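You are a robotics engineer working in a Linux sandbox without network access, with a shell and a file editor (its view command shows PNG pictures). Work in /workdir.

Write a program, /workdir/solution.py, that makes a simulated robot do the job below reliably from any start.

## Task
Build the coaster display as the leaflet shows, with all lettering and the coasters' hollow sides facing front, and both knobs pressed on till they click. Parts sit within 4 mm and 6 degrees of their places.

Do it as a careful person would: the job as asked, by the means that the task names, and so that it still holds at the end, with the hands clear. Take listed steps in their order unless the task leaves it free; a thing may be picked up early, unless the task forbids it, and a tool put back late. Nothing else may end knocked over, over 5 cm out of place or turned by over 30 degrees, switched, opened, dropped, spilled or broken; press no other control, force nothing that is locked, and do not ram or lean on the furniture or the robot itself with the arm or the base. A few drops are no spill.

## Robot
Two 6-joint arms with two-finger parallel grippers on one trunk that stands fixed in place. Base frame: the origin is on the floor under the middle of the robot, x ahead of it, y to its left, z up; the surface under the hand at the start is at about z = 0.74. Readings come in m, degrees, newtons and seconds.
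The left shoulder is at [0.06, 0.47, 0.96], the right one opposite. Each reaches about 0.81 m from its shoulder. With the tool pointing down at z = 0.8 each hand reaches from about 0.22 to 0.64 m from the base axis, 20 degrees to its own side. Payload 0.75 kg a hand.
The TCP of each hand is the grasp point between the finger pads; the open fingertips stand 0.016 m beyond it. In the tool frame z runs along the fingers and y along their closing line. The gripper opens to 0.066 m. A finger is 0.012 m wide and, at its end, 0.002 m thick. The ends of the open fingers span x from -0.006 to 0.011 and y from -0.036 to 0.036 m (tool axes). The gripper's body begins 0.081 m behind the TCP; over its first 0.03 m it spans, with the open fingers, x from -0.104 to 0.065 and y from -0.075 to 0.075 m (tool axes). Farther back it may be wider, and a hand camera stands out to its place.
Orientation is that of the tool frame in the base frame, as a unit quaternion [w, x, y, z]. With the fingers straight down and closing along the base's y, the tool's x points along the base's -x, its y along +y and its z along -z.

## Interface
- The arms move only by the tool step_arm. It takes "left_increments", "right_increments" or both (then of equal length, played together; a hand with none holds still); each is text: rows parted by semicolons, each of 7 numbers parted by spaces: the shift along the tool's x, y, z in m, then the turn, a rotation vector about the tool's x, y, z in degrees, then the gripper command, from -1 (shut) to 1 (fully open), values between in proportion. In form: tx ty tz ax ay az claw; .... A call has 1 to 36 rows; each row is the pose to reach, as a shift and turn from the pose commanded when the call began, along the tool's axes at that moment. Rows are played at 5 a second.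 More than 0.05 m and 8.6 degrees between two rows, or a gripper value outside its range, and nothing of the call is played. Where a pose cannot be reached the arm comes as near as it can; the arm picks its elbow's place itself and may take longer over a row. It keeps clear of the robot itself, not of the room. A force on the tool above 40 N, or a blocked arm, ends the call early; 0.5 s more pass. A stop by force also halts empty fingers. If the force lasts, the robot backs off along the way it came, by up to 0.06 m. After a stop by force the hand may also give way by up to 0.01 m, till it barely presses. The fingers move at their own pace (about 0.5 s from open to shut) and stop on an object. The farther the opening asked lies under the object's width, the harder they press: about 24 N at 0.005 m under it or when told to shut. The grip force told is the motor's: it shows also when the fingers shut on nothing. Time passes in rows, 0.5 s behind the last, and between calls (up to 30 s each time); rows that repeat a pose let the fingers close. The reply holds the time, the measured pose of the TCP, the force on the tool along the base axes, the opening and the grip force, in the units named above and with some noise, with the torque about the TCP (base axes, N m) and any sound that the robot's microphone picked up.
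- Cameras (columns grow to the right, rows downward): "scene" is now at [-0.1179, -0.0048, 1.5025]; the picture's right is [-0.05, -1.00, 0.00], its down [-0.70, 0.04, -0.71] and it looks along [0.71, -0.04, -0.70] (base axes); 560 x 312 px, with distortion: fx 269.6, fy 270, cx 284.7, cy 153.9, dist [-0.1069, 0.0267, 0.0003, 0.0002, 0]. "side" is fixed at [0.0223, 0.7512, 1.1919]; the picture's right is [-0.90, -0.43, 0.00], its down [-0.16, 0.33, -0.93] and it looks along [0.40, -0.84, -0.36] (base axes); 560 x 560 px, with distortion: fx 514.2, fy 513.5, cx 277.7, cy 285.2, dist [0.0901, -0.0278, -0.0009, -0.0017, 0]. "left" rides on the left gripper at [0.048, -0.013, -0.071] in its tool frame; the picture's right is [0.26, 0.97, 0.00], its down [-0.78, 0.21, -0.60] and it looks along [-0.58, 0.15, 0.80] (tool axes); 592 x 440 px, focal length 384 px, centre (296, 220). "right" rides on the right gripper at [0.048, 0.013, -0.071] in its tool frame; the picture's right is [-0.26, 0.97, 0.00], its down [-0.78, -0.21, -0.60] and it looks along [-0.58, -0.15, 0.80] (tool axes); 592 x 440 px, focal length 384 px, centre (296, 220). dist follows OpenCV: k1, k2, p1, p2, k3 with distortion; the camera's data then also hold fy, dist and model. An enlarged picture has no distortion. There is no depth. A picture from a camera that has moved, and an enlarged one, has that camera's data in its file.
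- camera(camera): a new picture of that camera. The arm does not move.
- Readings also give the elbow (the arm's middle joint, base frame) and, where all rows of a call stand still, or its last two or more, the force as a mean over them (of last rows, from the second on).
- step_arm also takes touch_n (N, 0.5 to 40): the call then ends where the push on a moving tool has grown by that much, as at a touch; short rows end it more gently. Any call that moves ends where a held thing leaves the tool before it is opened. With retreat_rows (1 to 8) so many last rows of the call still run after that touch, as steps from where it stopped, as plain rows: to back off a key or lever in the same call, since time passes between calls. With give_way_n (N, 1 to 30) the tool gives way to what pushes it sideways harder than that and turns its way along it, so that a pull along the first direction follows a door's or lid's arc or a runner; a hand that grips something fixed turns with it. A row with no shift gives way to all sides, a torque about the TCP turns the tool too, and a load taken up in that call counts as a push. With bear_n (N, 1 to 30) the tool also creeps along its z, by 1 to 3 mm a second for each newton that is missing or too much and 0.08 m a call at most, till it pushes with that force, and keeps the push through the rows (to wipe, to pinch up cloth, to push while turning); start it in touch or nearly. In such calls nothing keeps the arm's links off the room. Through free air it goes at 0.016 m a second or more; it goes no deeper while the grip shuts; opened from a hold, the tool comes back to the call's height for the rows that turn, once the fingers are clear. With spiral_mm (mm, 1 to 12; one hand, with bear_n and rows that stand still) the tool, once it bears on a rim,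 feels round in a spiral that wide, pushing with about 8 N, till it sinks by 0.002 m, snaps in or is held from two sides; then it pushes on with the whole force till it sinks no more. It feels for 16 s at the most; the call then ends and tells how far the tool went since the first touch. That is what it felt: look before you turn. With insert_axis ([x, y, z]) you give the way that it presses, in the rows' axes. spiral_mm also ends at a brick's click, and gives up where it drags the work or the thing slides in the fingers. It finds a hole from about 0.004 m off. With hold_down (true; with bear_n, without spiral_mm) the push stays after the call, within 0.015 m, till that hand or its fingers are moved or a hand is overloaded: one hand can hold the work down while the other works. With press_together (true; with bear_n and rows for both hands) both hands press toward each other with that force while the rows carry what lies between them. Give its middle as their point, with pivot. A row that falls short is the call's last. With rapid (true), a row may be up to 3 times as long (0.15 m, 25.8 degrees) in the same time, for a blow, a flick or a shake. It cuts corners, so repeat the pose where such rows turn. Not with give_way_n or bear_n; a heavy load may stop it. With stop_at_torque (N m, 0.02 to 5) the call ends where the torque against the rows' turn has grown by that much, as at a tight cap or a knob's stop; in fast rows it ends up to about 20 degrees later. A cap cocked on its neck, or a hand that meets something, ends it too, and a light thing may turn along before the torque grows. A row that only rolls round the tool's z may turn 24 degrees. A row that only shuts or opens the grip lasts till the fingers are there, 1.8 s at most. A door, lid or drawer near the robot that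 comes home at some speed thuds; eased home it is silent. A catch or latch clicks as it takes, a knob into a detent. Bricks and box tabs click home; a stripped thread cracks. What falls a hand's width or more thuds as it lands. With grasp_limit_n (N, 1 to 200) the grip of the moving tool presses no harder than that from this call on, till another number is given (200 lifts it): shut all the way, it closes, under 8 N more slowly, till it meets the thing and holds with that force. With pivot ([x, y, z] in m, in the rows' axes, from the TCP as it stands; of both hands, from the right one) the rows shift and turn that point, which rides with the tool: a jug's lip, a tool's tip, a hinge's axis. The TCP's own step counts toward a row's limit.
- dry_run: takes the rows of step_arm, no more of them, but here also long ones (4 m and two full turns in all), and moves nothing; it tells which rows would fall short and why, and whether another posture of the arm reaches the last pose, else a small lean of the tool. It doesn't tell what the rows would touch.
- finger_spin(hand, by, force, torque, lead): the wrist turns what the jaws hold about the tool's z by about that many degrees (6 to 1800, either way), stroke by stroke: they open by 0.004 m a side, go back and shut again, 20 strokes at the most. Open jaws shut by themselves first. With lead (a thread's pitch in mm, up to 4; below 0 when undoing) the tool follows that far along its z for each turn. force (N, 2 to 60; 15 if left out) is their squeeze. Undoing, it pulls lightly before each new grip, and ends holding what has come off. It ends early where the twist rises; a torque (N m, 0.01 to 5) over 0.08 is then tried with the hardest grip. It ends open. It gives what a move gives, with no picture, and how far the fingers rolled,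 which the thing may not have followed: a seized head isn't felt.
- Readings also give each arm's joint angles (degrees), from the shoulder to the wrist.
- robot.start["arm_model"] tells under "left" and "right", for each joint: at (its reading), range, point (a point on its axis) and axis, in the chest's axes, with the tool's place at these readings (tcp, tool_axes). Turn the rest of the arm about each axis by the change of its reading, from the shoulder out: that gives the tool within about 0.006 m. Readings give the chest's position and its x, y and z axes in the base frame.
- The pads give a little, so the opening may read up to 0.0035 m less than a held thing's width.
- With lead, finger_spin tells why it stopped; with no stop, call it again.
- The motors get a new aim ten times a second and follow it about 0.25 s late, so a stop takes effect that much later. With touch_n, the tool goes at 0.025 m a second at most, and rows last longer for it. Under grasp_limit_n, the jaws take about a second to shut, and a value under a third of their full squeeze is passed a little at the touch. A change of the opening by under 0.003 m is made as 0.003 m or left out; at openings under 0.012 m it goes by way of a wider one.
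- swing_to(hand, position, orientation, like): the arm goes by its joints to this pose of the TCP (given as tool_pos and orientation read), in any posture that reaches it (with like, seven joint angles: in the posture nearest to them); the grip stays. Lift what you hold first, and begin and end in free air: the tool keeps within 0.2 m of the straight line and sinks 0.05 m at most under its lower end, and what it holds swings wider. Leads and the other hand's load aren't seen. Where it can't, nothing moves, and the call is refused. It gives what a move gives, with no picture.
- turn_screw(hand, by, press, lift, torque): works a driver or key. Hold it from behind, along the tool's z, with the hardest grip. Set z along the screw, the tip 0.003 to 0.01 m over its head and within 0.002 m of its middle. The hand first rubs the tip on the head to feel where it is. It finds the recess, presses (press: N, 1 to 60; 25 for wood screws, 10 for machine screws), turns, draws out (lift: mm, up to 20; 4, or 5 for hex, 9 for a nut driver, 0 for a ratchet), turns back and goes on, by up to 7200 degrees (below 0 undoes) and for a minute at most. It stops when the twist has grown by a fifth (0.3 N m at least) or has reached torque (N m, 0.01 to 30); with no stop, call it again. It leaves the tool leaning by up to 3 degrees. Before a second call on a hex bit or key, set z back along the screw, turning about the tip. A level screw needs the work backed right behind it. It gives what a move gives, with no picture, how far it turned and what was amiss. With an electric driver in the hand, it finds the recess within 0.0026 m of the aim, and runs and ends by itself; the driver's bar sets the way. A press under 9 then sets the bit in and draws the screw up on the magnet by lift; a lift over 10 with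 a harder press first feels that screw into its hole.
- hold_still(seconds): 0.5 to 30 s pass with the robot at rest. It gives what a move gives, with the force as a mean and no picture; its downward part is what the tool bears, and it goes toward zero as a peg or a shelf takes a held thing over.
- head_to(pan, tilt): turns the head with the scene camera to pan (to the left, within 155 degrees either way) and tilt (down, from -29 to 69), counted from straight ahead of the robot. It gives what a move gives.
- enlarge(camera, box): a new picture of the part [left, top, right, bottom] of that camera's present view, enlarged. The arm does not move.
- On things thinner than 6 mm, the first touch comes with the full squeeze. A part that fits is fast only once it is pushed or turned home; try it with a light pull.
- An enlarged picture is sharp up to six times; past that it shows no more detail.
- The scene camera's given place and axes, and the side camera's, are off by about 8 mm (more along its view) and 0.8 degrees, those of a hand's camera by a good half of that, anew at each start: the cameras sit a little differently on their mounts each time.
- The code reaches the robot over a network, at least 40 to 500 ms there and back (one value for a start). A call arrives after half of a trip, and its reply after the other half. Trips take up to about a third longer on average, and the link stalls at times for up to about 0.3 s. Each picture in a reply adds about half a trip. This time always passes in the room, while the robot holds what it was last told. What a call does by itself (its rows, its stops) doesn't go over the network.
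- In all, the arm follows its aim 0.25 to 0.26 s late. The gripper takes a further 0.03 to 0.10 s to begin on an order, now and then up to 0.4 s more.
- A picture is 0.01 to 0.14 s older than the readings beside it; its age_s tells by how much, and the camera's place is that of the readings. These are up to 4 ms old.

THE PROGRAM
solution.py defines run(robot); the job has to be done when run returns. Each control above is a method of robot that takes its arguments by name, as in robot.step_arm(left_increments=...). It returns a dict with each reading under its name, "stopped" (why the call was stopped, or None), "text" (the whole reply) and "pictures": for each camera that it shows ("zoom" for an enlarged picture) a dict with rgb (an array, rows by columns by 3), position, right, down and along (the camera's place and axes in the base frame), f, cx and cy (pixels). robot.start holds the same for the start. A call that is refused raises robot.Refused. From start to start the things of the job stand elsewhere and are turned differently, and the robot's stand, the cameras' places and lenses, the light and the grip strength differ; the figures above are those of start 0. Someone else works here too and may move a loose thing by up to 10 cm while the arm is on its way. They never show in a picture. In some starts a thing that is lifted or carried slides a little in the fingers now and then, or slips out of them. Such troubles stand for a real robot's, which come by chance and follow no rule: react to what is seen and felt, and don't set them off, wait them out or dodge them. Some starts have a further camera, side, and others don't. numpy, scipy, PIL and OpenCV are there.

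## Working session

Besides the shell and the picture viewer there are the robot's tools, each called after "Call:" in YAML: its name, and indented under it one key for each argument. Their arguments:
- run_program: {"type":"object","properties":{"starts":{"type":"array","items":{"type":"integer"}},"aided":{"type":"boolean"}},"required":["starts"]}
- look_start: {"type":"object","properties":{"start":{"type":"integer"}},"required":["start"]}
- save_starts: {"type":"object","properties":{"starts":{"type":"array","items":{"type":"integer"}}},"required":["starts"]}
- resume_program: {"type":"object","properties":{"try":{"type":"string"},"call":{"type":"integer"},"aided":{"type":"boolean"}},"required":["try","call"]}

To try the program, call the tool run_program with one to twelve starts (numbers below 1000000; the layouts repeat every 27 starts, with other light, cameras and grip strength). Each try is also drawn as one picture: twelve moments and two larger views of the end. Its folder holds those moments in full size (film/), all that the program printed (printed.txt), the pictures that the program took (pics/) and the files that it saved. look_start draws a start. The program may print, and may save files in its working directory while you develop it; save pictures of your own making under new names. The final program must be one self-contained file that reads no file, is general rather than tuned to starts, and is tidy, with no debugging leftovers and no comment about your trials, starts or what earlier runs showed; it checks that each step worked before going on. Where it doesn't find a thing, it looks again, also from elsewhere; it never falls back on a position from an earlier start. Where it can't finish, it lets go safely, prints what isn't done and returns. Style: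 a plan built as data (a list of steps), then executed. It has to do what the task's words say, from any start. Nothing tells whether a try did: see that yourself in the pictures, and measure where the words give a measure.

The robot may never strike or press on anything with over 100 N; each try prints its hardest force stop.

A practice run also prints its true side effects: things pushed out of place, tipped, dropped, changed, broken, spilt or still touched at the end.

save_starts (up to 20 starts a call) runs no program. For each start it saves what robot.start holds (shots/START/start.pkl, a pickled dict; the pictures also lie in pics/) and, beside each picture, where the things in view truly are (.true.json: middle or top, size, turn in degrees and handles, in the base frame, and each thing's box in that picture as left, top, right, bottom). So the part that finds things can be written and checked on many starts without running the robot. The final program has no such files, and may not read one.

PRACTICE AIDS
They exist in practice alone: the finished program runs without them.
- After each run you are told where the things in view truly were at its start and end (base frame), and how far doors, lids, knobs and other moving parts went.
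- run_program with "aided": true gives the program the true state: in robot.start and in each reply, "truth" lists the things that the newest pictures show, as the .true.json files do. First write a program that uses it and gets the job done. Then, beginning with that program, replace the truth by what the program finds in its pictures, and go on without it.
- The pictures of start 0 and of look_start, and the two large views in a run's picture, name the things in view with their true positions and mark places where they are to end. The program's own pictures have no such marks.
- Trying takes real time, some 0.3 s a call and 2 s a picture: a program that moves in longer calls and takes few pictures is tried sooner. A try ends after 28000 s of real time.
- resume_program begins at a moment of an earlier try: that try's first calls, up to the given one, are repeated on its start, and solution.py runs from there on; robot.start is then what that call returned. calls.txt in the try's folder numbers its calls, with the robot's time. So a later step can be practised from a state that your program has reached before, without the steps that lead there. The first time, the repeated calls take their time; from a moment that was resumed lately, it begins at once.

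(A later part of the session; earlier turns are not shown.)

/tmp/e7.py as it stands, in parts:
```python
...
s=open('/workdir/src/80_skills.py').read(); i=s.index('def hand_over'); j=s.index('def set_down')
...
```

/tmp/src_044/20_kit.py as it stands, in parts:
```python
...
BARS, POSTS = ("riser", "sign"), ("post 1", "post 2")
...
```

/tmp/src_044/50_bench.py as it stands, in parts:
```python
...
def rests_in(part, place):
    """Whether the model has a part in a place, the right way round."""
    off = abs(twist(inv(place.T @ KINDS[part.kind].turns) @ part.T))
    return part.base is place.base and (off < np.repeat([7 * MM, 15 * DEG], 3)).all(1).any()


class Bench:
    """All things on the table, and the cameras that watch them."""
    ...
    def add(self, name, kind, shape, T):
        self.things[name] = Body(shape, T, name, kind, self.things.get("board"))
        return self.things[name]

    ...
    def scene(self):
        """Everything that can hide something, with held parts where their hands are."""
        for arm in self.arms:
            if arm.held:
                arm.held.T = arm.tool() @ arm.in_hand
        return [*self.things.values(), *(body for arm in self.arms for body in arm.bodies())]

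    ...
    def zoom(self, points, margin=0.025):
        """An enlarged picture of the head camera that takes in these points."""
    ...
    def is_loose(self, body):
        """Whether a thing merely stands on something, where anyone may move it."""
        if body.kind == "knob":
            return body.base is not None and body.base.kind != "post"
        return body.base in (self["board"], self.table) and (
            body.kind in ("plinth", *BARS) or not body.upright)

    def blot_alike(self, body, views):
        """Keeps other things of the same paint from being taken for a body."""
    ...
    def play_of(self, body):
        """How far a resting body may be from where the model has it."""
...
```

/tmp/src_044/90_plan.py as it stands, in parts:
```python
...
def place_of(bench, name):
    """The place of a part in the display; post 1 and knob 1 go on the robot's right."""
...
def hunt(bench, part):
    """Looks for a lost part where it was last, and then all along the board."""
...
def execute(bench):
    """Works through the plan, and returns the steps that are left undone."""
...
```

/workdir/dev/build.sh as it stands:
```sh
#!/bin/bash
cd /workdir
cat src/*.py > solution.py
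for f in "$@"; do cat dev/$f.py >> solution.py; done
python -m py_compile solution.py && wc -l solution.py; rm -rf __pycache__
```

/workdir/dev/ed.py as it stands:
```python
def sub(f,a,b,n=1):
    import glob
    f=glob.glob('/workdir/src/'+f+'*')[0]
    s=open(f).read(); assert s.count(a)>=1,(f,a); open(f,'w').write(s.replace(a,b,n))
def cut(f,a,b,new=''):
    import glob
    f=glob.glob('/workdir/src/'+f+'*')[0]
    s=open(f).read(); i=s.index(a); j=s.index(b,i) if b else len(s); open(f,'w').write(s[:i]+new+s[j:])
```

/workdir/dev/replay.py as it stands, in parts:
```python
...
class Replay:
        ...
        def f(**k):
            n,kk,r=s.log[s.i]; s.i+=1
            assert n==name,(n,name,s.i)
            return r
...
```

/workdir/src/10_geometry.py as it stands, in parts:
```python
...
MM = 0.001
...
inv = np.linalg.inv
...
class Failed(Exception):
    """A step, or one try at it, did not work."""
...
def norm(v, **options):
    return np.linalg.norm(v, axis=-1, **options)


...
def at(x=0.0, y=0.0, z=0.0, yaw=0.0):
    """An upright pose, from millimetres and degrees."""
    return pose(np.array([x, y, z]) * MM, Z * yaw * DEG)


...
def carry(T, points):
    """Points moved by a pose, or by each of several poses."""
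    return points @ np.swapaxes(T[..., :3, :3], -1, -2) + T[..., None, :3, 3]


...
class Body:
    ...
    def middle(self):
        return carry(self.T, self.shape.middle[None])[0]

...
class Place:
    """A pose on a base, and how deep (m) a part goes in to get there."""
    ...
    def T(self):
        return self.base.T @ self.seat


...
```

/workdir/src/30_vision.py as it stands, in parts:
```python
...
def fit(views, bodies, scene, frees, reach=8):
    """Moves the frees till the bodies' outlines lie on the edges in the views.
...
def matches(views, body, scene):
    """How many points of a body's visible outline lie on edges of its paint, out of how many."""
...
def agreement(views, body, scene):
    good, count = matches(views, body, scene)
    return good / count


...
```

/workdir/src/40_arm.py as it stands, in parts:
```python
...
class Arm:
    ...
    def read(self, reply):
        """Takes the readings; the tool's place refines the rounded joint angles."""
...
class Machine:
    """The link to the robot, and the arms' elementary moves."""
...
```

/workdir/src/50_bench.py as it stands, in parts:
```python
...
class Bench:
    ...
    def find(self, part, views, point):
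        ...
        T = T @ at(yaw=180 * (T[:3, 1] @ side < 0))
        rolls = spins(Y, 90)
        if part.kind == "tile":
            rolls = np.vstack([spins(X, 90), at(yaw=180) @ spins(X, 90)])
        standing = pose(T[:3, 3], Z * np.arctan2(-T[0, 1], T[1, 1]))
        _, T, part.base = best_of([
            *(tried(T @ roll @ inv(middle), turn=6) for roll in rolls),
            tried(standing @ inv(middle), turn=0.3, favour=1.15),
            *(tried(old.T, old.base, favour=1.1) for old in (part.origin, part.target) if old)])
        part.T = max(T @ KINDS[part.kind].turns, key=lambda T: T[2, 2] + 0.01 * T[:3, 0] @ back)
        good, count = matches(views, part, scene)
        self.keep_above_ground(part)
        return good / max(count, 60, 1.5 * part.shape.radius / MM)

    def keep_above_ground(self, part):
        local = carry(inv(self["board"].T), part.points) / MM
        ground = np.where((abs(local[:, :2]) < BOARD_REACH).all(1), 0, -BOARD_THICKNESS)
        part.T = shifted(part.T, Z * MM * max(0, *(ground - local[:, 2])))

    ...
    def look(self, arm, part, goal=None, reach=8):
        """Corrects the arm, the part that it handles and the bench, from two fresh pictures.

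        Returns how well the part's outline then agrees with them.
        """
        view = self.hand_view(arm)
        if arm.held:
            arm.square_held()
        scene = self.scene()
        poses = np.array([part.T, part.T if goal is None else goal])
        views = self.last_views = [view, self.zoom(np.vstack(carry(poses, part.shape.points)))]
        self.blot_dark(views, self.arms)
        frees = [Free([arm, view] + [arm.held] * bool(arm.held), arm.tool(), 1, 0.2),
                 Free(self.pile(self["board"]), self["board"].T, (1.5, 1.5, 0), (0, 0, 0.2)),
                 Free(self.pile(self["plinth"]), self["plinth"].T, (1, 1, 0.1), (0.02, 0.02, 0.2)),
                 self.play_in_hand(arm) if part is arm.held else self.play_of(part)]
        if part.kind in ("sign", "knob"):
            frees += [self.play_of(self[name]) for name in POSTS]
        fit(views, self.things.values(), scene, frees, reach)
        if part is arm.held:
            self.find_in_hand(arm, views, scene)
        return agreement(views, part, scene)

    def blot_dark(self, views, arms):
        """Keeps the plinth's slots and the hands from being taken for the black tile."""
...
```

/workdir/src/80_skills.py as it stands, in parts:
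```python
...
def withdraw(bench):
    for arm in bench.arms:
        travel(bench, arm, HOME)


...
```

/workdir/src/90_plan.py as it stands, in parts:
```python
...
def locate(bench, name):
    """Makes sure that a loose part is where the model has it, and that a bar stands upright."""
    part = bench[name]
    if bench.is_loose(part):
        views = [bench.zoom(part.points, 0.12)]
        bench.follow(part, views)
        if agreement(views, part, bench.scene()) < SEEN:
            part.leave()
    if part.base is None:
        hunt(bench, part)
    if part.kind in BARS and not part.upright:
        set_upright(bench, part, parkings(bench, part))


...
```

View /workdir/dev/a.png

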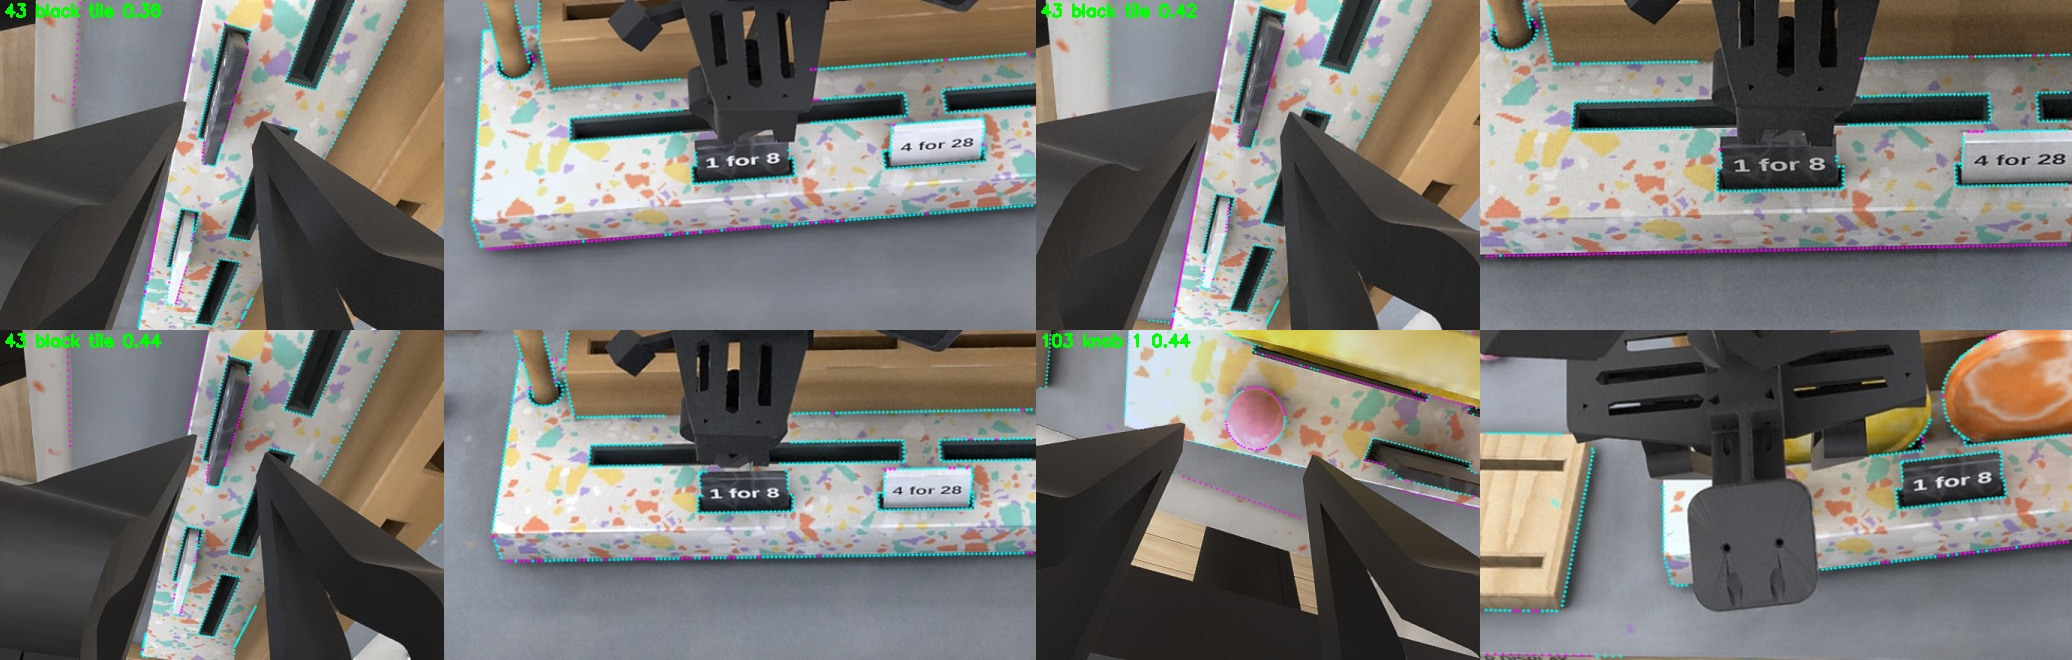

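```bash
cd /workdir; python3 - <<'EOF'
exec(open('dev/ed.py').read())
sub('50','''        Returns how well the part's outline then agrees with them.
''','''        Returns how well the part's outline then agrees with them, or with the head's picture
        alone, as glare may hide the part's paint from the hand camera.
''')
sub('50','''        return agreement(views, part, scene)

    def blot_dark''','''        return max(agreement(views, part, scene), agreement(views[1:], part, scene))

    def blot_dark''')
EOF
cat > dev/t7.py <<'EOF'


_mount = mount
def mount(bench, name):
    _mount(bench, name)
    done = vars(bench).setdefault('hunted', set())
    if name in ('riser', 'post 2', 'black tile', 'white tile', 'blue coaster', 'orange coaster', 'sign', 'knob 1', 'knob 2') and name not in done:
        done.add(name)
        part = bench[name]; keep = part.T.copy(), part.base
        withdraw(bench)
        part.base = None
        G = globals(); old = G['best_of']
        def spy(options):
            options = list(options)
            if len(options[0]) == 3 and len(options) != 12: print('back', name, np.array([o[0] for o in options]).round(0)[-3:], round(max(o[0] for o in options[:-3])))
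            return old(options)
        G['best_of'] = spy
        try: hunt(bench, part)
        except Failed as e: print('back', e)
        G['best_of'] = old
        print('back', rests_in(part, place_of(bench, name)))
        part.T, part.base = keep
PLAN = [(mount, *s[1:]) if s[0] is _mount else s for s in PLAN]
EOF
dev/build.sh debug t3 t7; grep -n "def leave" -A8 src/*.py; grep -h -A1 "let_go knob" runs/0{3,4}*/log.txt | grep look | awk '{print $5}' | sort -n | head -12 | tr '\n' ' '
```

```text
2492 solution.py
src/10_geometry.py:183:    def leave(self, sink=0.0):
src/10_geometry.py-184-        """Notes that the body no longer rests on its base, and where it did."""
src/10_geometry.py-185-        self.origin, self.base = Place(self.base, inv(self.base.T) @ self.T, sink), None
src/10_geometry.py-186-
src/10_geometry.py-187-
src/10_geometry.py-188-@dataclass
src/10_geometry.py-189-class Place:
src/10_geometry.py-190-    """A pose on a base, and how deep (m) a part goes in to get there."""
src/10_geometry.py-191-    base: Body
0.44 0.54 0.57 0.59 0.60 0.62 0.66 0.66 0.68 0.69 0.69 0.70 
```

Call:
run_program:
  starts: [37,58]
  aided: true

```text
start 37: the program ran to its end; ended at 2859 s after 1290 calls; force stops 0; side effects: none; picture: runs/049_start37/film.png
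truly, at the start (base frame, m): terrazzo display plinth middle [0.577, -0.033, 0.777], turned -90.0 degrees; slotted oak riser middle [0.452, -0.033, 0.771], turned -90.0 degrees; purple display coaster middle [0.464, -0.353, 0.8], turned -90.0 degrees; blue display coaster middle [0.626, -0.338, 0.8], turned -90.0 degrees; green display coaster middle [0.356, -0.353, 0.8], turned -90.0 degrees; yellow display coaster middle [0.518, -0.337, 0.8], turned -90.0 degrees; orange display coaster middle [0.41, -0.337, 0.8], turned -90.0 degrees; red display coaster middle [0.572, -0.353, 0.8], turned -90.0 degrees; sign post middle [0.608, 0.306, 0.852], turned -90.0 degrees; sign post middle [0.608, 0.236, 0.852], turned -90.0 degrees; header sign middle [0.369, -0.009, 0.769], turned -81.0 degrees; black price tile middle [0.428, 0.272, 0.774], turned -90.0 degrees; white price tile middle [0.368, 0.272, 0.774], turned -90.0 degrees; post knob middle [0.531, 0.351, 0.762], turned 21.0 degrees; post knob middle [0.515, 0.249, 0.762], turned 14.0 degrees; coaster display work board middle [0.492, -0.033, 0.753], turned -90.0 degrees
truly, at the end (base frame, m): terrazzo display plinth middle [0.399, -0.004, 0.777], turned -88.0 degrees; slotted oak riser middle [0.436, -0.002, 0.813], turned -88.0 degrees; purple display coaster middle [0.432, 0.105, 0.868], turned -88.0 degrees; blue display coaster middle [0.436, -0.005, 0.868], turned -88.0 degrees; green display coaster middle [0.44, -0.106, 0.868], turned -88.0 degrees; yellow display coaster middle [0.383, 0.103, 0.823], turned -89.0 degrees; orange display coaster middle [0.387, -0.007, 0.823], turned -88.0 degrees; red display coaster middle [0.39, -0.113, 0.823], turned -88.0 degrees; sign post middle [0.43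, 0.177, 0.871], turned -150.0 degrees; sign post middle [0.441, -0.182, 0.871], turned -148.0 degrees; header sign middle [0.436, -0.003, 0.943], turned -88.0 degrees; black price tile middle [0.35, 0.047, 0.8], turned -88.0 degrees; white price tile middle [0.353, -0.059, 0.8], turned -88.0 degrees; post knob middle [0.43, 0.177, 0.977], turned 69.0 degrees; post knob middle [0.441, -0.183, 0.977], turned 120.0 degrees
back riser [1001.  -19.  964.] 897 | back False | back post 2 [402. -72. 385.] 350 | back False | back white tile [-5. -3. -3.] 5 | back white tile [ -4. -12.  -3.] -5 | back white tile [  6. -11.  -3.] 1 | back white tile [-17.  -3.  -3.] -12 | back white tile [-13.  -3.  -3.] 10 | back white tile [-18.  -3.  -3.] -15 | back white tile [-24.  -3.  -3.] 3 | back the white tile is nowhere to be seen | back False | back black tile [-41. -13.  63.] 4 | back black tile [136. -12. 144.] 110 | back True | back blue coaster [210. -26. 201.] 183 | back False | back orange coaster [ 64. -17.  96.] 82 | back orange coaster [184. -23. 176.] 158 | back orange coaster [21. -3. 21.] 18 | back orange coaster [119. -41. 111.] 100 | back orange coaster [-28.  -3.  16.] -2 | back orange coaster [-49. -10. 106.] 97 | back orange coaster [193. -21. 187.] 175 | back orange coaster [-25. -95.  19.] 5 | back orange coaster [ 108. -101.  104.] 102 | back orange coaster [  7. -61.  10.] -4 | back the orange coaster is nowhere to be seen | back False | back sign [144. -68. 952.] 154 | back True | back knob 1 [  6.  -5. 114.] 3 | back True | back knob 2 [  6. -13.  81.] 5 | back knob 2 [ -7. -30. 234.] 0 | back True | BUILT

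start 58: the program ran to its end; ended at 1978 s after 1114 calls; force stops 0; side effects: none; picture: runs/049_start58/film.png
truly, at the start (base frame, m): terrazzo display plinth middle [0.587, -0.003, 0.777], turned -88.0 degrees; slotted oak riser middle [0.462, -0.006, 0.771], turned -88.0 degrees; purple display coaster middle [0.484, -0.326, 0.8], turned -88.0 degrees; blue display coaster middle [0.646, -0.305, 0.8], turned -88.0 degrees; green display coaster middle [0.376, -0.329, 0.8], turned -88.0 degrees; yellow display coaster middle [0.538, -0.308, 0.8], turned -88.0 degrees; orange display coaster middle [0.43, -0.311, 0.8], turned -88.0 degrees; red display coaster middle [0.592, -0.323, 0.8], turned -88.0 degrees; sign post middle [0.608, 0.338, 0.852], turned -88.0 degrees; sign post middle [0.61, 0.268, 0.852], turned -88.0 degrees; header sign middle [0.382, -0.009, 0.769], turned -88.0 degrees; black price tile middle [0.429, 0.298, 0.774], turned -88.0 degrees; white price tile middle [0.369, 0.296, 0.774], turned -88.0 degrees; post knob middle [0.518, 0.335, 0.762], turned -88.0 degrees; post knob middle [0.521, 0.243, 0.762], turned 167.0 degrees; coaster display work board middle [0.502, -0.005, 0.753], turned -88.0 degrees
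truly, at the end (base frame, m): terrazzo display plinth middle [0.409, 0.003, 0.777], turned -89.0 degrees; slotted oak riser middle [0.446, 0.004, 0.813], turned -89.0 degrees; purple display coaster middle [0.444, 0.113, 0.868], turned -89.0 degrees; blue display coaster middle [0.446, 0.007, 0.868], turned -89.0 degrees; green display coaster middle [0.448, -0.099, 0.868], turned -89.0 degrees; yellow display coaster middle [0.395, 0.111, 0.823], turned -89.0 degrees; orange display coaster middle [0.396, 0.004, 0.823], turned -89.0 degrees; red display coaster middle [0.399, -0.1, 0.823], turned -89.0 degrees; sign post middle [0.441, 0.184, 0.871], turned -19.0 degrees; sign post middle [0.45, -0.176, 0.871], turned -155.0 degrees; header sign middle [0.446, 0.004, 0.943], turned -89.0 degrees; black price tile middle [0.36, 0.055, 0.8], turned -89.0 degrees; white price tile middle [0.362, -0.051, 0.8], turned -89.0 degrees; post knob middle [0.441, 0.184, 0.977], turned 161.0 degrees; post knob middle [0.45, -0.176, 0.977], turned -40.0 degrees
back riser [871. -18. 832.] 783 | back False | back post 2 [348. -59. 334.] 304 | back False | back white tile [-26.  -5.  -3.] -1 | back white tile [-3. -6. -3.] -2 | back white tile [ -3. -11.  -3.] -2 | back white tile [-0. -4. -3.] 2 | back white tile [-3. -3. -3.] -2 | back white tile [ 3. -3. -3.] 5 | back the white tile is nowhere to be seen | back False | back black tile [ 1. -8. 51.] 10 | back black tile [ 96. -15.  89.] 77 | back False | back blue coaster [242. -30. 233.] 212 | back False | back orange coaster [110. -10. 118.] 115 | back orange coaster [261. -28. 249.] 232 | back False | back sign [115. -91. 791.] 65 | back True | back knob 1 [  7.  -5. 133.] 9 | back True | back knob 2 [  2. -19. 123.] 3 | back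 True | BUILT
```

```bash
cd /workdir; python3 - <<'EOF'
exec(open('dev/ed.py').read())
sub('50','''    def keep_above_ground(self, part):''','''    def find_in_slot(self, part, place):
        """Looks whether a lost part has stayed in, or fallen into, a slot; tells if it has."""
        last, part.T, part.base = part.T, place.T, place.base
        views = [self.zoom(part.points)]
        self.blot_dark(views, [])
        self.blot_alike(part, views)
        fit(views, [part], self.scene(), [self.play_of(part)], 5)
        good, count = matches(views, part, self.scene())
        if good < 0.65 * max(count, 30):
            part.T, part.base = last, None
        return part.base is not None

    def keep_above_ground(self, part):''')
sub('50','favour=1.1) for old','favour=1.2) for old')
sub('90','''    if part.base is None:
        hunt(bench, part)
    if part.kind in BARS''','''    slots = [old for old in (part.target, part.origin) if old and old.sink and part.kind != "knob"]
    if part.base is None and not any(bench.find_in_slot(part, slot) for slot in slots):
        hunt(bench, part)
    if part.kind in BARS''')
EOF
cat > dev/t7.py <<'EOF'


_mount = mount
def probe(bench, part, place, offs):
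    G = globals(); old = G['matches']; keep = part.T.copy(), part.base; out = []
    def spy(*a):
        r = old(*a); out.append('%.2f' % (r[0] / max(r[1], 30))); return r
    G['matches'] = spy
    view = None; zoom = bench.zoom
    for off in offs:
        bench.find_in_slot(part, Place(place.base, place.seat @ off, place.sink))
    G['matches'] = old; part.T, part.base = keep
    return ' '.join(out)
def mount(bench, name):
    done = vars(bench).setdefault('hunted', set())
    if name in done or name.startswith('knob'): return _mount(bench, name)
    part = bench[name]
    withdraw(bench)
    racked = not bench.is_loose(part) and part.base is not None
    rack = Place(part.base, inv(part.base.T) @ part.T, .01) if racked else None
    a = probe(bench, part, place_of(bench, name), [at()])
    c = probe(bench, part, rack, [at()]) if racked else '-'
    _mount(bench, name)
    done.add(name)
    withdraw(bench)
    print(' probe %-15s empty' % name, a, probe(bench, part, rack, [at()]) if racked else '-', 'full', c, probe(bench, part, part.target, [at()]), 'off', probe(bench, part, part.target, [at(z=-3), at(z=-5), at(z=-8)]))
PLAN = [(mount, *s[1:]) if s[0] is _mount else s for s in PLAN]
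EOF
dev/build.sh debug t3 t7
```

```text
2509 solution.py
```

Call:
run_program:
  starts: [37,339,68]
  aided: true

```text
start 37: the program ran to its end; ended at 1773 s after 1031 calls; force stops 0; side effects: none; picture: runs/050_start37/film.png
truly, at the start (base frame, m): terrazzo display plinth middle [0.577, -0.033, 0.777], turned -90.0 degrees; slotted oak riser middle [0.452, -0.033, 0.771], turned -90.0 degrees; purple display coaster middle [0.464, -0.353, 0.8], turned -90.0 degrees; blue display coaster middle [0.626, -0.338, 0.8], turned -90.0 degrees; green display coaster middle [0.356, -0.353, 0.8], turned -90.0 degrees; yellow display coaster middle [0.518, -0.337, 0.8], turned -90.0 degrees; orange display coaster middle [0.41, -0.337, 0.8], turned -90.0 degrees; red display coaster middle [0.572, -0.353, 0.8], turned -90.0 degrees; sign post middle [0.608, 0.306, 0.852], turned -90.0 degrees; sign post middle [0.608, 0.236, 0.852], turned -90.0 degrees; header sign middle [0.369, -0.009, 0.769], turned -81.0 degrees; black price tile middle [0.428, 0.272, 0.774], turned -90.0 degrees; white price tile middle [0.368, 0.272, 0.774], turned -90.0 degrees; post knob middle [0.531, 0.351, 0.762], turned 21.0 degrees; post knob middle [0.515, 0.249, 0.762], turned 14.0 degrees; coaster display work board middle [0.492, -0.033, 0.753], turned -90.0 degrees
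truly, at the end (base frame, m): terrazzo display plinth middle [0.399, -0.002, 0.777], turned -89.0 degrees; slotted oak riser middle [0.435, -0.001, 0.813], turned -89.0 degrees; purple display coaster middle [0.433, 0.107, 0.868], turned -89.0 degrees; blue display coaster middle [0.436, 0.0, 0.868], turned -89.0 degrees; green display coaster middle [0.438, -0.104, 0.868], turned -89.0 degrees; yellow display coaster middle [0.384, 0.105, 0.823], turned -89.0 degrees; orange display coaster middle [0.386, -0.005, 0.823], turned -88.0 degrees; red display coaster middle [0.389, -0.106, 0.823], turned -89.0 degrees; sign post middle [0.431, 0.178, 0.871], turned -114.0 degrees; sign post middle [0.44, -0.181, 0.871], turned -147.0 degrees; header sign middle [0.436, -0.002, 0.943], turned -89.0 degrees; black price tile middle [0.35, 0.049, 0.8], turned -89.0 degrees; white price tile middle [0.352, -0.057, 0.8], turned -89.0 degrees; post knob middle [0.431, 0.178, 0.977], turned 81.0 degrees; post knob middle [0.44, -0.181, 0.977], turned 106.0 degrees
BUILT

start 339: the program ran to its end; ended at 1435 s after 1039 calls; force stops 0; side effects: none; picture: runs/050_start339/film.png
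truly, at the start (base frame, m): terrazzo display plinth middle [0.49, -0.026, 0.777], turned -89.0 degrees; slotted oak riser middle [0.365, -0.028, 0.771], turned -89.0 degrees; purple display coaster middle [0.383, -0.348, 0.8], turned -89.0 degrees; blue display coaster middle [0.545, -0.329, 0.8], turned -89.0 degrees; green display coaster middle [0.275, -0.35, 0.8], turned -89.0 degrees; yellow display coaster middle [0.437, -0.331, 0.8], turned -89.0 degrees; orange display coaster middle [0.329, -0.333, 0.8], turned -89.0 degrees; red display coaster middle [0.491, -0.346, 0.8], turned -89.0 degrees; sign post middle [0.515, 0.314, 0.852], turned -89.0 degrees; sign post middle [0.516, 0.244, 0.852], turned -89.0 degrees; header sign middle [0.285, -0.029, 0.769], turned -89.0 degrees; black price tile middle [0.336, 0.277, 0.774], turned -89.0 degrees; white price tile middle [0.276, 0.276, 0.774], turned -89.0 degrees; post knob middle [0.412, 0.288, 0.762], turned -62.0 degrees; post knob middle [0.426, 0.243, 0.762], turned -89.0 degrees; coaster display work board middle [0.405, -0.027, 0.753], turned -89.0 degrees
truly, at the end (base frame, m): terrazzo display plinth middle [0.368, -0.012, 0.777], turned -85.0 degrees; slotted oak riser middle [0.404, -0.009, 0.813], turned 95.0 degrees; purple display coaster middle [0.396, 0.099, 0.868], turned -86.0 degrees; blue display coaster middle [0.405, -0.012, 0.868], turned -85.0 degrees; green display coaster middle [0.412, -0.112, 0.868], turned -85.0 degrees; yellow display coaster middle [0.348, 0.094, 0.823], turned -85.0 degrees; orange display coaster middle [0.356, -0.01, 0.823], turned -85.0 degrees; red display coaster middle [0.364, -0.116, 0.823], turned -86.0 degrees; sign post middle [0.39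, 0.171, 0.871], turned 135.0 degrees; sign post middle [0.419, -0.188, 0.871], turned -155.0 degrees; header sign middle [0.405, -0.009, 0.943], turned -85.0 degrees; black price tile middle [0.316, 0.037, 0.8], turned -85.0 degrees; white price tile middle [0.325, -0.069, 0.8], turned -85.0 degrees; post knob middle [0.39, 0.171, 0.977], turned -148.0 degrees; post knob middle [0.419, -0.188, 0.977], turned -58.0 degrees
Trouble: the knob 1 is not where it was. 885 | BUILT

start 68: the program ran to its end; ended at 2106 s after 1179 calls; force stops 0; side effects: none; picture: runs/050_start68/film.png
truly, at the start (base frame, m): terrazzo display plinth middle [0.541, -0.011, 0.777], turned 83.0 degrees; slotted oak riser middle [0.421, -0.04, 0.771], turned -91.0 degrees; purple display coaster middle [0.43, -0.361, 0.8], turned -91.0 degrees; blue display coaster middle [0.592, -0.347, 0.8], turned -91.0 degrees; green display coaster middle [0.322, -0.359, 0.8], turned -91.0 degrees; yellow display coaster middle [0.484, -0.345, 0.8], turned -91.0 degrees; orange display coaster middle [0.376, -0.344, 0.8], turned -91.0 degrees; red display coaster middle [0.538, -0.362, 0.8], turned -91.0 degrees; sign post middle [0.58, 0.298, 0.852], turned -91.0 degrees; sign post middle [0.579, 0.228, 0.852], turned -91.0 degrees; header sign middle [0.365, -0.04, 0.769], turned -95.0 degrees; black price tile middle [0.4, 0.265, 0.774], turned -91.0 degrees; white price tile middle [0.34, 0.266, 0.774], turned -91.0 degrees; post knob middle [0.475, 0.313, 0.762], turned 6.0 degrees; post knob middle [0.489, 0.229, 0.762], turned -91.0 degrees; coaster display work board middle [0.461, -0.041, 0.753], turned -91.0 degrees
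truly, at the end (base frame, m): terrazzo display plinth middle [0.367, -0.003, 0.777], turned 89.0 degrees; slotted oak riser middle [0.33, -0.002, 0.813], turned -92.0 degrees; purple display coaster middle [0.327, -0.106, 0.868], turned 88.0 degrees; blue display coaster middle [0.33, 0.0, 0.868], turned 89.0 degrees; green display coaster middle [0.333, 0.106, 0.868], turned 89.0 degrees; yellow display coaster middle [0.377, -0.111, 0.823], turned 88.0 degrees; orange display coaster middle [0.379, -0.004, 0.823], turned 89.0 degrees; red display coaster middle [0.382, 0.105, 0.823], turned 89.0 degrees; sign post middle [0.334, 0.177, 0.871], turned -102.0 degrees; sign post middle [0.325, -0.182, 0.871], turned 179.0 degrees; header sign middle [0.33, -0.003, 0.943], turned 89.0 degrees; black price tile middle [0.414, -0.057, 0.8], turned 89.0 degrees; white price tile middle [0.416, 0.048, 0.8], turned 89.0 degrees; post knob middle [0.334, 0.177, 0.977], turned 80.0 degrees; post knob middle [0.326, -0.182, 0.977], turned -31.0 degrees
Trouble: the plinth is not where it was. 160 | Trouble: a move ended early: stopped in row 7 (right hand): the held thing left the tool;  | BUILT
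```

```bash
cd /workdir; grep -h probe runs/050_*/log.txt | sort -s -k2,3
```

```text
 probe black tile      empty 0.00 0.02 full 0.95 0.92 off 0.93 0.95 0.89
 probe black tile      empty 0.00 0.02 full 0.98 0.97 off 0.95 0.95 0.67
 probe black tile      empty 0.00 0.03 full 0.97 1.00 off 1.00 0.48 0.52
 probe blue coaster    empty 0.00 0.00 full 0.98 0.99 off 0.99 0.99 0.45
 probe blue coaster    empty 0.00 0.00 full 0.98 0.89 off 0.89 0.87 0.44
 probe blue coaster    empty 0.00 0.00 full 0.98 1.00 off 1.00 1.00 0.42
 probe green coaster   empty 0.00 0.00 full 0.97 0.96 off 0.95 0.96 0.49
 probe green coaster   empty 0.00 0.00 full 0.96 0.94 off 0.92 0.96 0.98
 probe green coaster   empty 0.00 0.00 full 0.99 0.97 off 0.97 0.28 0.32
 probe orange coaster  empty 0.25 0.10 full 0.86 0.65 off 0.64 0.63 0.27
 probe orange coaster  empty 0.15 0.04 full 0.85 0.60 off 0.61 0.61 0.41
 probe orange coaster  empty 0.02 0.04 full 0.88 0.63 off 0.66 0.66 0.20
 probe post 1          empty 0.00 0.00 full 0.98 0.99 off 0.99 0.98 0.93
 probe post 1          empty 0.00 0.00 full 0.98 0.99 off 0.98 0.98 0.90
 probe post 1          empty 0.05 0.00 full 0.99 0.97 off 0.97 0.89 0.89
 probe post 2          empty 0.00 0.00 full 0.99 0.99 off 1.00 0.93 0.94
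 probe post 2          empty 0.00 0.00 full 0.99 1.00 off 0.98 0.97 0.98
 probe post 2          empty 0.00 0.00 full 0.99 1.00 off 0.99 0.98 0.87
 probe purple coaster  empty 0.00 0.00 full 0.98 1.00 off 1.00 1.00 0.48
 probe purple coaster  empty 0.00 0.00 full 0.99 0.99 off 0.99 0.99 0.99
 probe purple coaster  empty 0.02 0.00 full 1.00 1.00 off 0.99 0.99 0.27
 probe red coaster     empty 0.00 0.00 full 0.99 1.00 off 0.99 0.99 0.59
 probe red coaster     empty 0.00 0.00 full 0.98 0.98 off 0.96 0.95 0.48
 probe red coaster     empty 0.00 0.00 full 0.97 0.93 off 0.91 0.92 0.23
 probe riser           empty 0.02 - full - 0.98 off 0.89 0.87 0.87
 probe riser           empty 0.03 - full - 0.99 off 0.95 0.87 0.33
 probe riser           empty 0.03 - full - 0.98 off 0.94 0.89 0.16
 probe sign            empty 0.00 - full - 0.97 off 0.90 0.89 0.22
 probe sign            empty 0.00 - full - 0.96 off 0.91 0.89 0.89
 probe sign            empty 0.00 - full - 0.95 off 0.90 0.89 0.90
 probe white tile      empty 0.22 0.03 full 0.96 0.90 off 0.90 0.90 0.38
 probe white tile      empty 0.20 0.06 full 0.98 0.79 off 0.78 0.78 0.38
 probe white tile      empty 0.04 0.03 full 0.89 0.90 off 0.90 0.51 0.49
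 probe yellow coaster  empty 0.05 0.00 full 1.00 0.97 off 0.97 0.98 0.97
 probe yellow coaster  empty 0.00 0.00 full 1.00 0.99 off 0.99 0.99 0.98
 probe yellow coaster  empty 0.00 0.00 full 1.00 0.94 off 0.93 0.94 0.34
```

```bash
cd /workdir; cat > dev/slots.py <<'EOF'
exec(open('/workdir/dev/replay.py').read())
exec(open('/workdir/dev/t7.py').read())
from multiprocessing import Pool
def probe(bench, part, place, offs):
    G = globals(); old = G['matches']; keep = part.T.copy(), part.base; out = []
    for off in offs:
        P=Place(place.base, place.seat @ off, place.sink)
        def spy(*a):
            r = old(*a); d=(part.points-carry(P.T,part.shape.points))@P.T[:3,:3]/MM; m=(part.middle-carry(P.T,part.shape.middle[None])[0])@P.T[:3,:3]/MM
            out.append('%.2f(%.1f %.1f)' % (r[0] / max(r[1], 30), norm(m[::2]), m[1]) if r[0]>.4*max(r[1],30) else '-'); return r
        G['matches'] = spy
        bench.find_in_slot(part, P)
    G['matches'] = old; part.T, part.base = keep
    return ' '.join(out)
def one(run):
    global print,RANDOM
    RANDOM=np.random.default_rng(1)
    L=[]; print=lambda *a:L.append(' '.join(map(str,a)))
    try: execute(Bench(Machine(Replay(run))))
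    except AssertionError as e: L.append('probe diverged %s'%e)
    return [l for l in L if 'probe' in l]
import builtins
with Pool(2) as p: builtins.print('\n'.join(sorted(sum(p.map(one,['050_start37','050_start339','050_start68'],1),[]))))
EOF
time timeout 570 python3 dev/slots.py | cut -c8-
```

```text
black tile      empty - - full 0.95(0.4 0.4) 0.92(0.1 0.0) off 0.93(1.4 0.1) 0.95(2.4 0.2) 0.89(0.5 0.1)
black tile      empty - - full 0.97(0.0 -0.1) 1.00(0.5 -0.4) off 1.00(2.2 -0.3) 0.48(0.9 -0.5) 0.52(0.8 -0.3)
black tile      empty - - full 0.98(0.8 0.2) 0.97(0.1 -0.5) off 0.95(1.5 -0.3) 0.95(2.4 -0.2) 0.67(0.5 -0.3)
blue coaster    empty - - full 0.98(0.2 -0.2) 0.99(0.2 -3.0) off 0.99(1.9 -3.2) 0.99(3.3 -3.3) 0.45(0.7 -0.1)
blue coaster    empty - - full 0.98(0.6 -0.2) 0.89(0.1 1.3) off 0.89(2.3 1.3) 0.87(3.9 1.2) 0.43(1.7 1.2)
blue coaster    empty - - full 0.99(0.7 -0.2) 1.00(0.9 -2.0) off 1.00(2.8 -2.1) 1.00(4.0 -2.0) 0.42(1.1 -1.6)
green coaster   empty - - full 0.96(0.0 -0.1) 0.94(0.7 3.0) off 0.92(1.5 2.5) 0.96(2.9 2.2) 0.98(5.0 1.9)
green coaster   empty - - full 0.97(0.1 0.4) 0.96(0.8 2.4) off 0.95(1.4 1.8) 0.96(2.8 1.3) 0.49(0.4 -0.1)
green coaster   empty - - full 1.00(0.0 -0.2) 0.97(1.6 -2.7) off 0.97(3.5 -3.2) - -
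orange coaster  empty - - full 0.85(0.5 0.1) 0.61(0.5 -2.7) off 0.61(1.4 -2.7) 0.61(2.6 -2.7) 0.42(2.0 -2.4)
orange coaster  empty - - full 0.86(0.9 -0.0) 0.65(0.0 2.7) off 0.64(1.8 2.6) 0.63(3.0 2.6) -
orange coaster  empty - - full 0.88(1.4 0.1) 0.63(0.5 0.8) off 0.66(2.1 1.1) 0.66(3.2 1.3) -
post 1          empty - - full 0.98(0.3 -0.3) 0.99(0.0 -0.1) off 0.98(1.7 -0.9) 0.98(3.0 -1.4) 0.89(1.8 -0.9)
post 1          empty - - full 0.98(0.3 -0.5) 0.99(0.1 -0.0) off 0.99(1.8 -0.8) 0.98(3.0 -1.3) 0.93(2.0 -0.9)
post 1          empty - - full 0.99(0.1 0.2) 0.97(0.7 -0.1) off 0.97(2.1 0.4) 0.90(1.7 0.2) 0.89(1.2 0.1)
post 2          empty - - full 0.99(0.1 0.2) 1.00(0.7 0.3) off 0.99(2.2 -0.3) 0.98(3.1 -0.7) 0.87(0.7 0.2)
post 2          empty - - full 0.99(0.2 0.2) 0.99(0.2 0.3) off 1.00(1.9 0.8) 0.94(0.2 0.2) 0.94(1.1 0.6)
post 2          empty - - full 0.99(0.3 -0.2) 1.00(0.0 0.0) off 0.98(0.3 0.1) 0.97(1.2 -0.3) 0.98(0.7 0.3)
purple coaster  empty - - full 0.98(1.5 0.0) 1.00(0.6 2.6) off 1.00(1.6 2.8) 1.00(3.0 2.9) 1.00(5.0 3.5)
purple coaster  empty - - full 0.99(0.4 0.5) 0.99(0.4 2.0) off 0.99(1.7 2.4) 0.99(3.3 2.6) 0.99(5.4 2.9)
purple coaster  empty - - full 1.00(0.1 -0.4) 1.00(0.4 -3.0) off 0.99(2.5 -2.5) 0.99(3.7 -2.2) -
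red coaster     empty - - full 0.97(0.6 -0.1) 0.93(0.7 -2.7) off 0.91(2.5 -3.1) 0.92(3.7 -3.2) -
red coaster     empty - - full 0.98(0.1 -0.8) 0.98(0.0 2.8) off 0.96(1.8 2.3) 0.95(3.0 2.0) 0.47(0.7 0.7)
red coaster     empty - - full 0.99(0.2 -1.1) 1.00(0.6 2.6) off 0.99(1.2 2.1) 0.99(2.5 1.7) 0.57(2.3 1.5)
riser           empty - - full - 0.98(0.2 -0.2) off 0.89(2.1 0.4) 0.87(3.9 0.8) 0.87(6.4 1.3)
riser           empty - - full - 0.98(0.8 -0.3) off 0.94(3.0 -1.0) 0.89(4.5 -1.7) -
riser           empty - - full - 0.99(0.1 0.4) off 0.95(2.4 0.9) 0.87(4.1 -1.4) -
sign            empty - - full - 0.95(2.0 0.7) off 0.90(4.4 -0.8) 0.89(6.1 2.6) 0.90(8.5 -2.6)
sign            empty - - full - 0.96(0.1 -0.4) off 0.91(3.3 -1.5) 0.89(5.3 1.3) 0.89(8.4 2.2)
sign            empty - - full - 0.97(0.9 0.1) off 0.90(3.9 -1.6) 0.89(5.9 1.6) -
white tile      empty - - full 0.89(0.2 0.2) 0.90(0.6 0.5) off 0.90(2.3 0.2) 0.51(0.3 0.5) 0.49(1.9 0.3)
white tile      empty - - full 0.96(0.1 -0.1) 0.90(0.1 -0.3) off 0.90(1.5 -0.8) 0.90(2.5 -1.1) -
white tile      empty - - full 0.98(0.1 0.2) 0.79(0.1 -0.5) off 0.78(1.5 -0.8) 0.78(2.5 -1.1) -
yellow coaster  empty - - full 1.00(0.1 0.4) 0.99(0.1 1.5) off 0.99(1.8 1.7) 0.99(3.1 1.9) 0.98(5.0 2.2)
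yellow coaster  empty - - full 1.00(0.3 0.1) 0.97(0.1 1.3) off 0.97(2.0 1.6) 0.98(3.3 1.7) 0.97(5.1 1.9)
yellow coaster  empty - - full 1.00(0.5 -0.4) 0.94(0.6 1.0) off 0.93(2.6 1.3) 0.94(3.7 1.3) -
iverged ('enlarge', 'step_arm', 885)
iverged ('enlarge', 'step_arm', 894)
real	4m25.437s
user	6m53.287s
sys	0m7.136s
```

```bash
cd /workdir; python3 - <<'EOF'
exec(open('dev/ed.py').read())
sub('50','''        if good < 0.65 * max(count, 30):
''','''        ahead, _, above = (part.middle - carry(place.T, part.shape.middle[None])[0]) @ place.T[:3, :3]
        if good < 0.55 * max(count, 30) or np.hypot(ahead, above) > 2 * MM:
''')
sub('50','''        ahead, _, above = (part.middle - carry(place.T, part.shape.middle[None])[0]) @ place.T[:3, :3]
''','''        ahead, _, above = carry(inv(place.T), part.middle[None])[0] - part.shape.middle
''')
EOF
cat > dev/t8.py <<'EOF'


_let_go = let_go
def let_go(bench, arm, place):
    part = arm.held
    _let_go(bench, arm, place)
    done = vars(bench).setdefault('alarmed', set())
    if place.sink and part.name in ('riser', 'post 1', 'white tile', 'black tile', 'orange coaster', 'green coaster', 'sign', 'knob 2') and part.name not in done:
        done.add(part.name); part.base = None
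        raise Failed('alarm ' + part.name)
EOF
cat dev/t4.py dev/t5.py | head -70; awk 'length>100' src/*.py; dev/build.sh debug t3 t8
```

```text
# own test drops: lets a part fall once, to exercise the recovery
def inject(robot):
    rng = np.random.default_rng(int(abs(robot.start['left_tool_pos'][1]) * 1e4) + 1); old_put, old_find = put, Bench.find
    todo = {n: 1 for n in DROPS(rng)}
    def my_put(bench, arm, place):
        part = arm.held
        if part.name not in todo or (part.kind in ('post', 'knob') and place.base.kind not in ('plinth', 'post')): return old_put(bench, arm, place)
        mode = todo.pop(part.name)
        goal = arm.solve(Lowering(bench, arm, place, 0 * X).above(place.sink + HOVER + 12 * MM))
        way = paced([[arm.q, *Space(bench, arm).route(goal)]], 0.024)[0]
        k = int(min(len(way) - 1, rng.integers(0, 8))); rows = way[:k + 3] - sag(way[:k + 3])
        rows = np.vstack([np.linspace(arm.aim, rows[0], 3)[1:], rows, rows[-1]])
        text = arm.rows(rows).split('; ')
        text = [t if i < k + 2 else t.rsplit(' ', 1)[0] + ' %.3f' % (2 * (arm.kind.width + 12) / 66 - 1) for i, t in enumerate(text)]
        bench.machine.call('step_arm', **{arm.side + '_increments': '; '.join(text)})
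        bench.machine.grip([arm], 0)
        raise Failed('TEST drop of %s %d/%d' % (part.name, k, len(way)))
    def my_find(self, part, views, point):
        N[0] += 1; key = key_of(part); truth = self.machine.robot.truth or []
        a = self.arms[int(point[1] < 0)]
        pickle.dump(dict(state=state_of(self), name=part.name, views=[dict(rgb=v.rgb, f=v.focal, cx=v.centre[0] + .5, cy=v.centre[1] + .5, T=v.T, white=v.white) for v in views], point=point,
            places=[p and (p.base.name, p.seat, p.sink) for p in (part.origin, part.target)], truth=truth, qs=[inverse(inv(a.T) @ v.T @ inv(a.mount)) - a.zero for v in views]), open('find%02d.pkl' % N[0], 'wb'))
        r = old_find(self, part, views, point)
        print('   truth', N[0], truth_error(self, truth, [part.name]), [(t['centre'], t['yaw'], t['tilt']) for t in truth if key in t['name']])
        sheet('find%02d.jpg' % N[0], [overlay(v, [part], self.scene(), 1) for v in views], 3)
        return r
    N = [0]; globals()['put'] = my_put; Bench.find = my_find
DROPS = lambda rng: ['post %d' % rng.integers(1, 3), 'black tile', 'white tile', ('sign', 'sign', 'riser')[rng.integers(3)]]
TRIES = 3
def execute(bench):
    left = []
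    for number, (action, *names) in enumerate(PLAN):
        if action is mount and bench[names[0]].kind != "knob": names = farthest_first(bench, names)
        for done in range(max(1, len(names))):
            if not attempt(bench, action, *names[done:done + 1]):
                left.append((action, *names[done:done + 1])); print('Trouble: GAVE UP', names[done:done + 1])
                if len(left) > 2 or action is not mount or 'post' in names[0]: return left
    return left
_run = run
def run(robot):
    inject(robot)
    _run(robot)
# own test faults around the sign
def inject5(robot):
    rng = np.random.default_rng(int(abs(robot.start['left_tool_pos'][1]) * 1e4) + 1); state = dict(skew=2, pull=PULL(rng)); G = globals()
    old_above, old_init, old_mount = Threading.above, Threading.__init__, mount
    def init(self, *a):
        old_init(self, *a); self.skew = np.eye(4)
        if state['skew']:
            state['skew'] -= 1; y = rng.choice([180, -180]); self.skew = at(0, y) @ at(yaw=rng.choice([-1, 1]) * rng.uniform(1.7, 2.6)) @ at(0, -y); print('   TEST skew', mmdeg(self.skew))
    def above(self, height): return shifted(tool_for(self.arm, self.place.T @ self.skew), self.aside + Z * height)
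    Threading.__init__, Threading.above = init, above
    old_locate = locate
    def my_locate(bench, name):
        if name == 'sign' and state['pull'] and bench['red coaster'].base is bench['plinth']:
            state['pull'] = False; post = bench['post %d' % rng.integers(1, 3)]; keep = post.T, post.base, post.origin
            way = best_pick(bench, post, KINDS['post']); take(bench, post, way); arm = way.arm
            bench.machine.glide(arm, shifted(arm.tool(), np.array([rng.uniform(-.02, .03), np.sign(post.T[1, 3]) * .016, -.012])), .004)
            bench.machine.grip([arm], .05); arm.held = None; bench.machine.glide(arm, arm.tool() @ at(z=-60)); post.T, post.base, post.origin = keep
            print('Trouble: TEST pulled', post.name)
        old_locate(bench, name)
    G['locate'] = my_locate
PULL = lambda rng: False
_run = run
def run(robot):
    inject5(robot); _run(robot)
2493 solution.py
```

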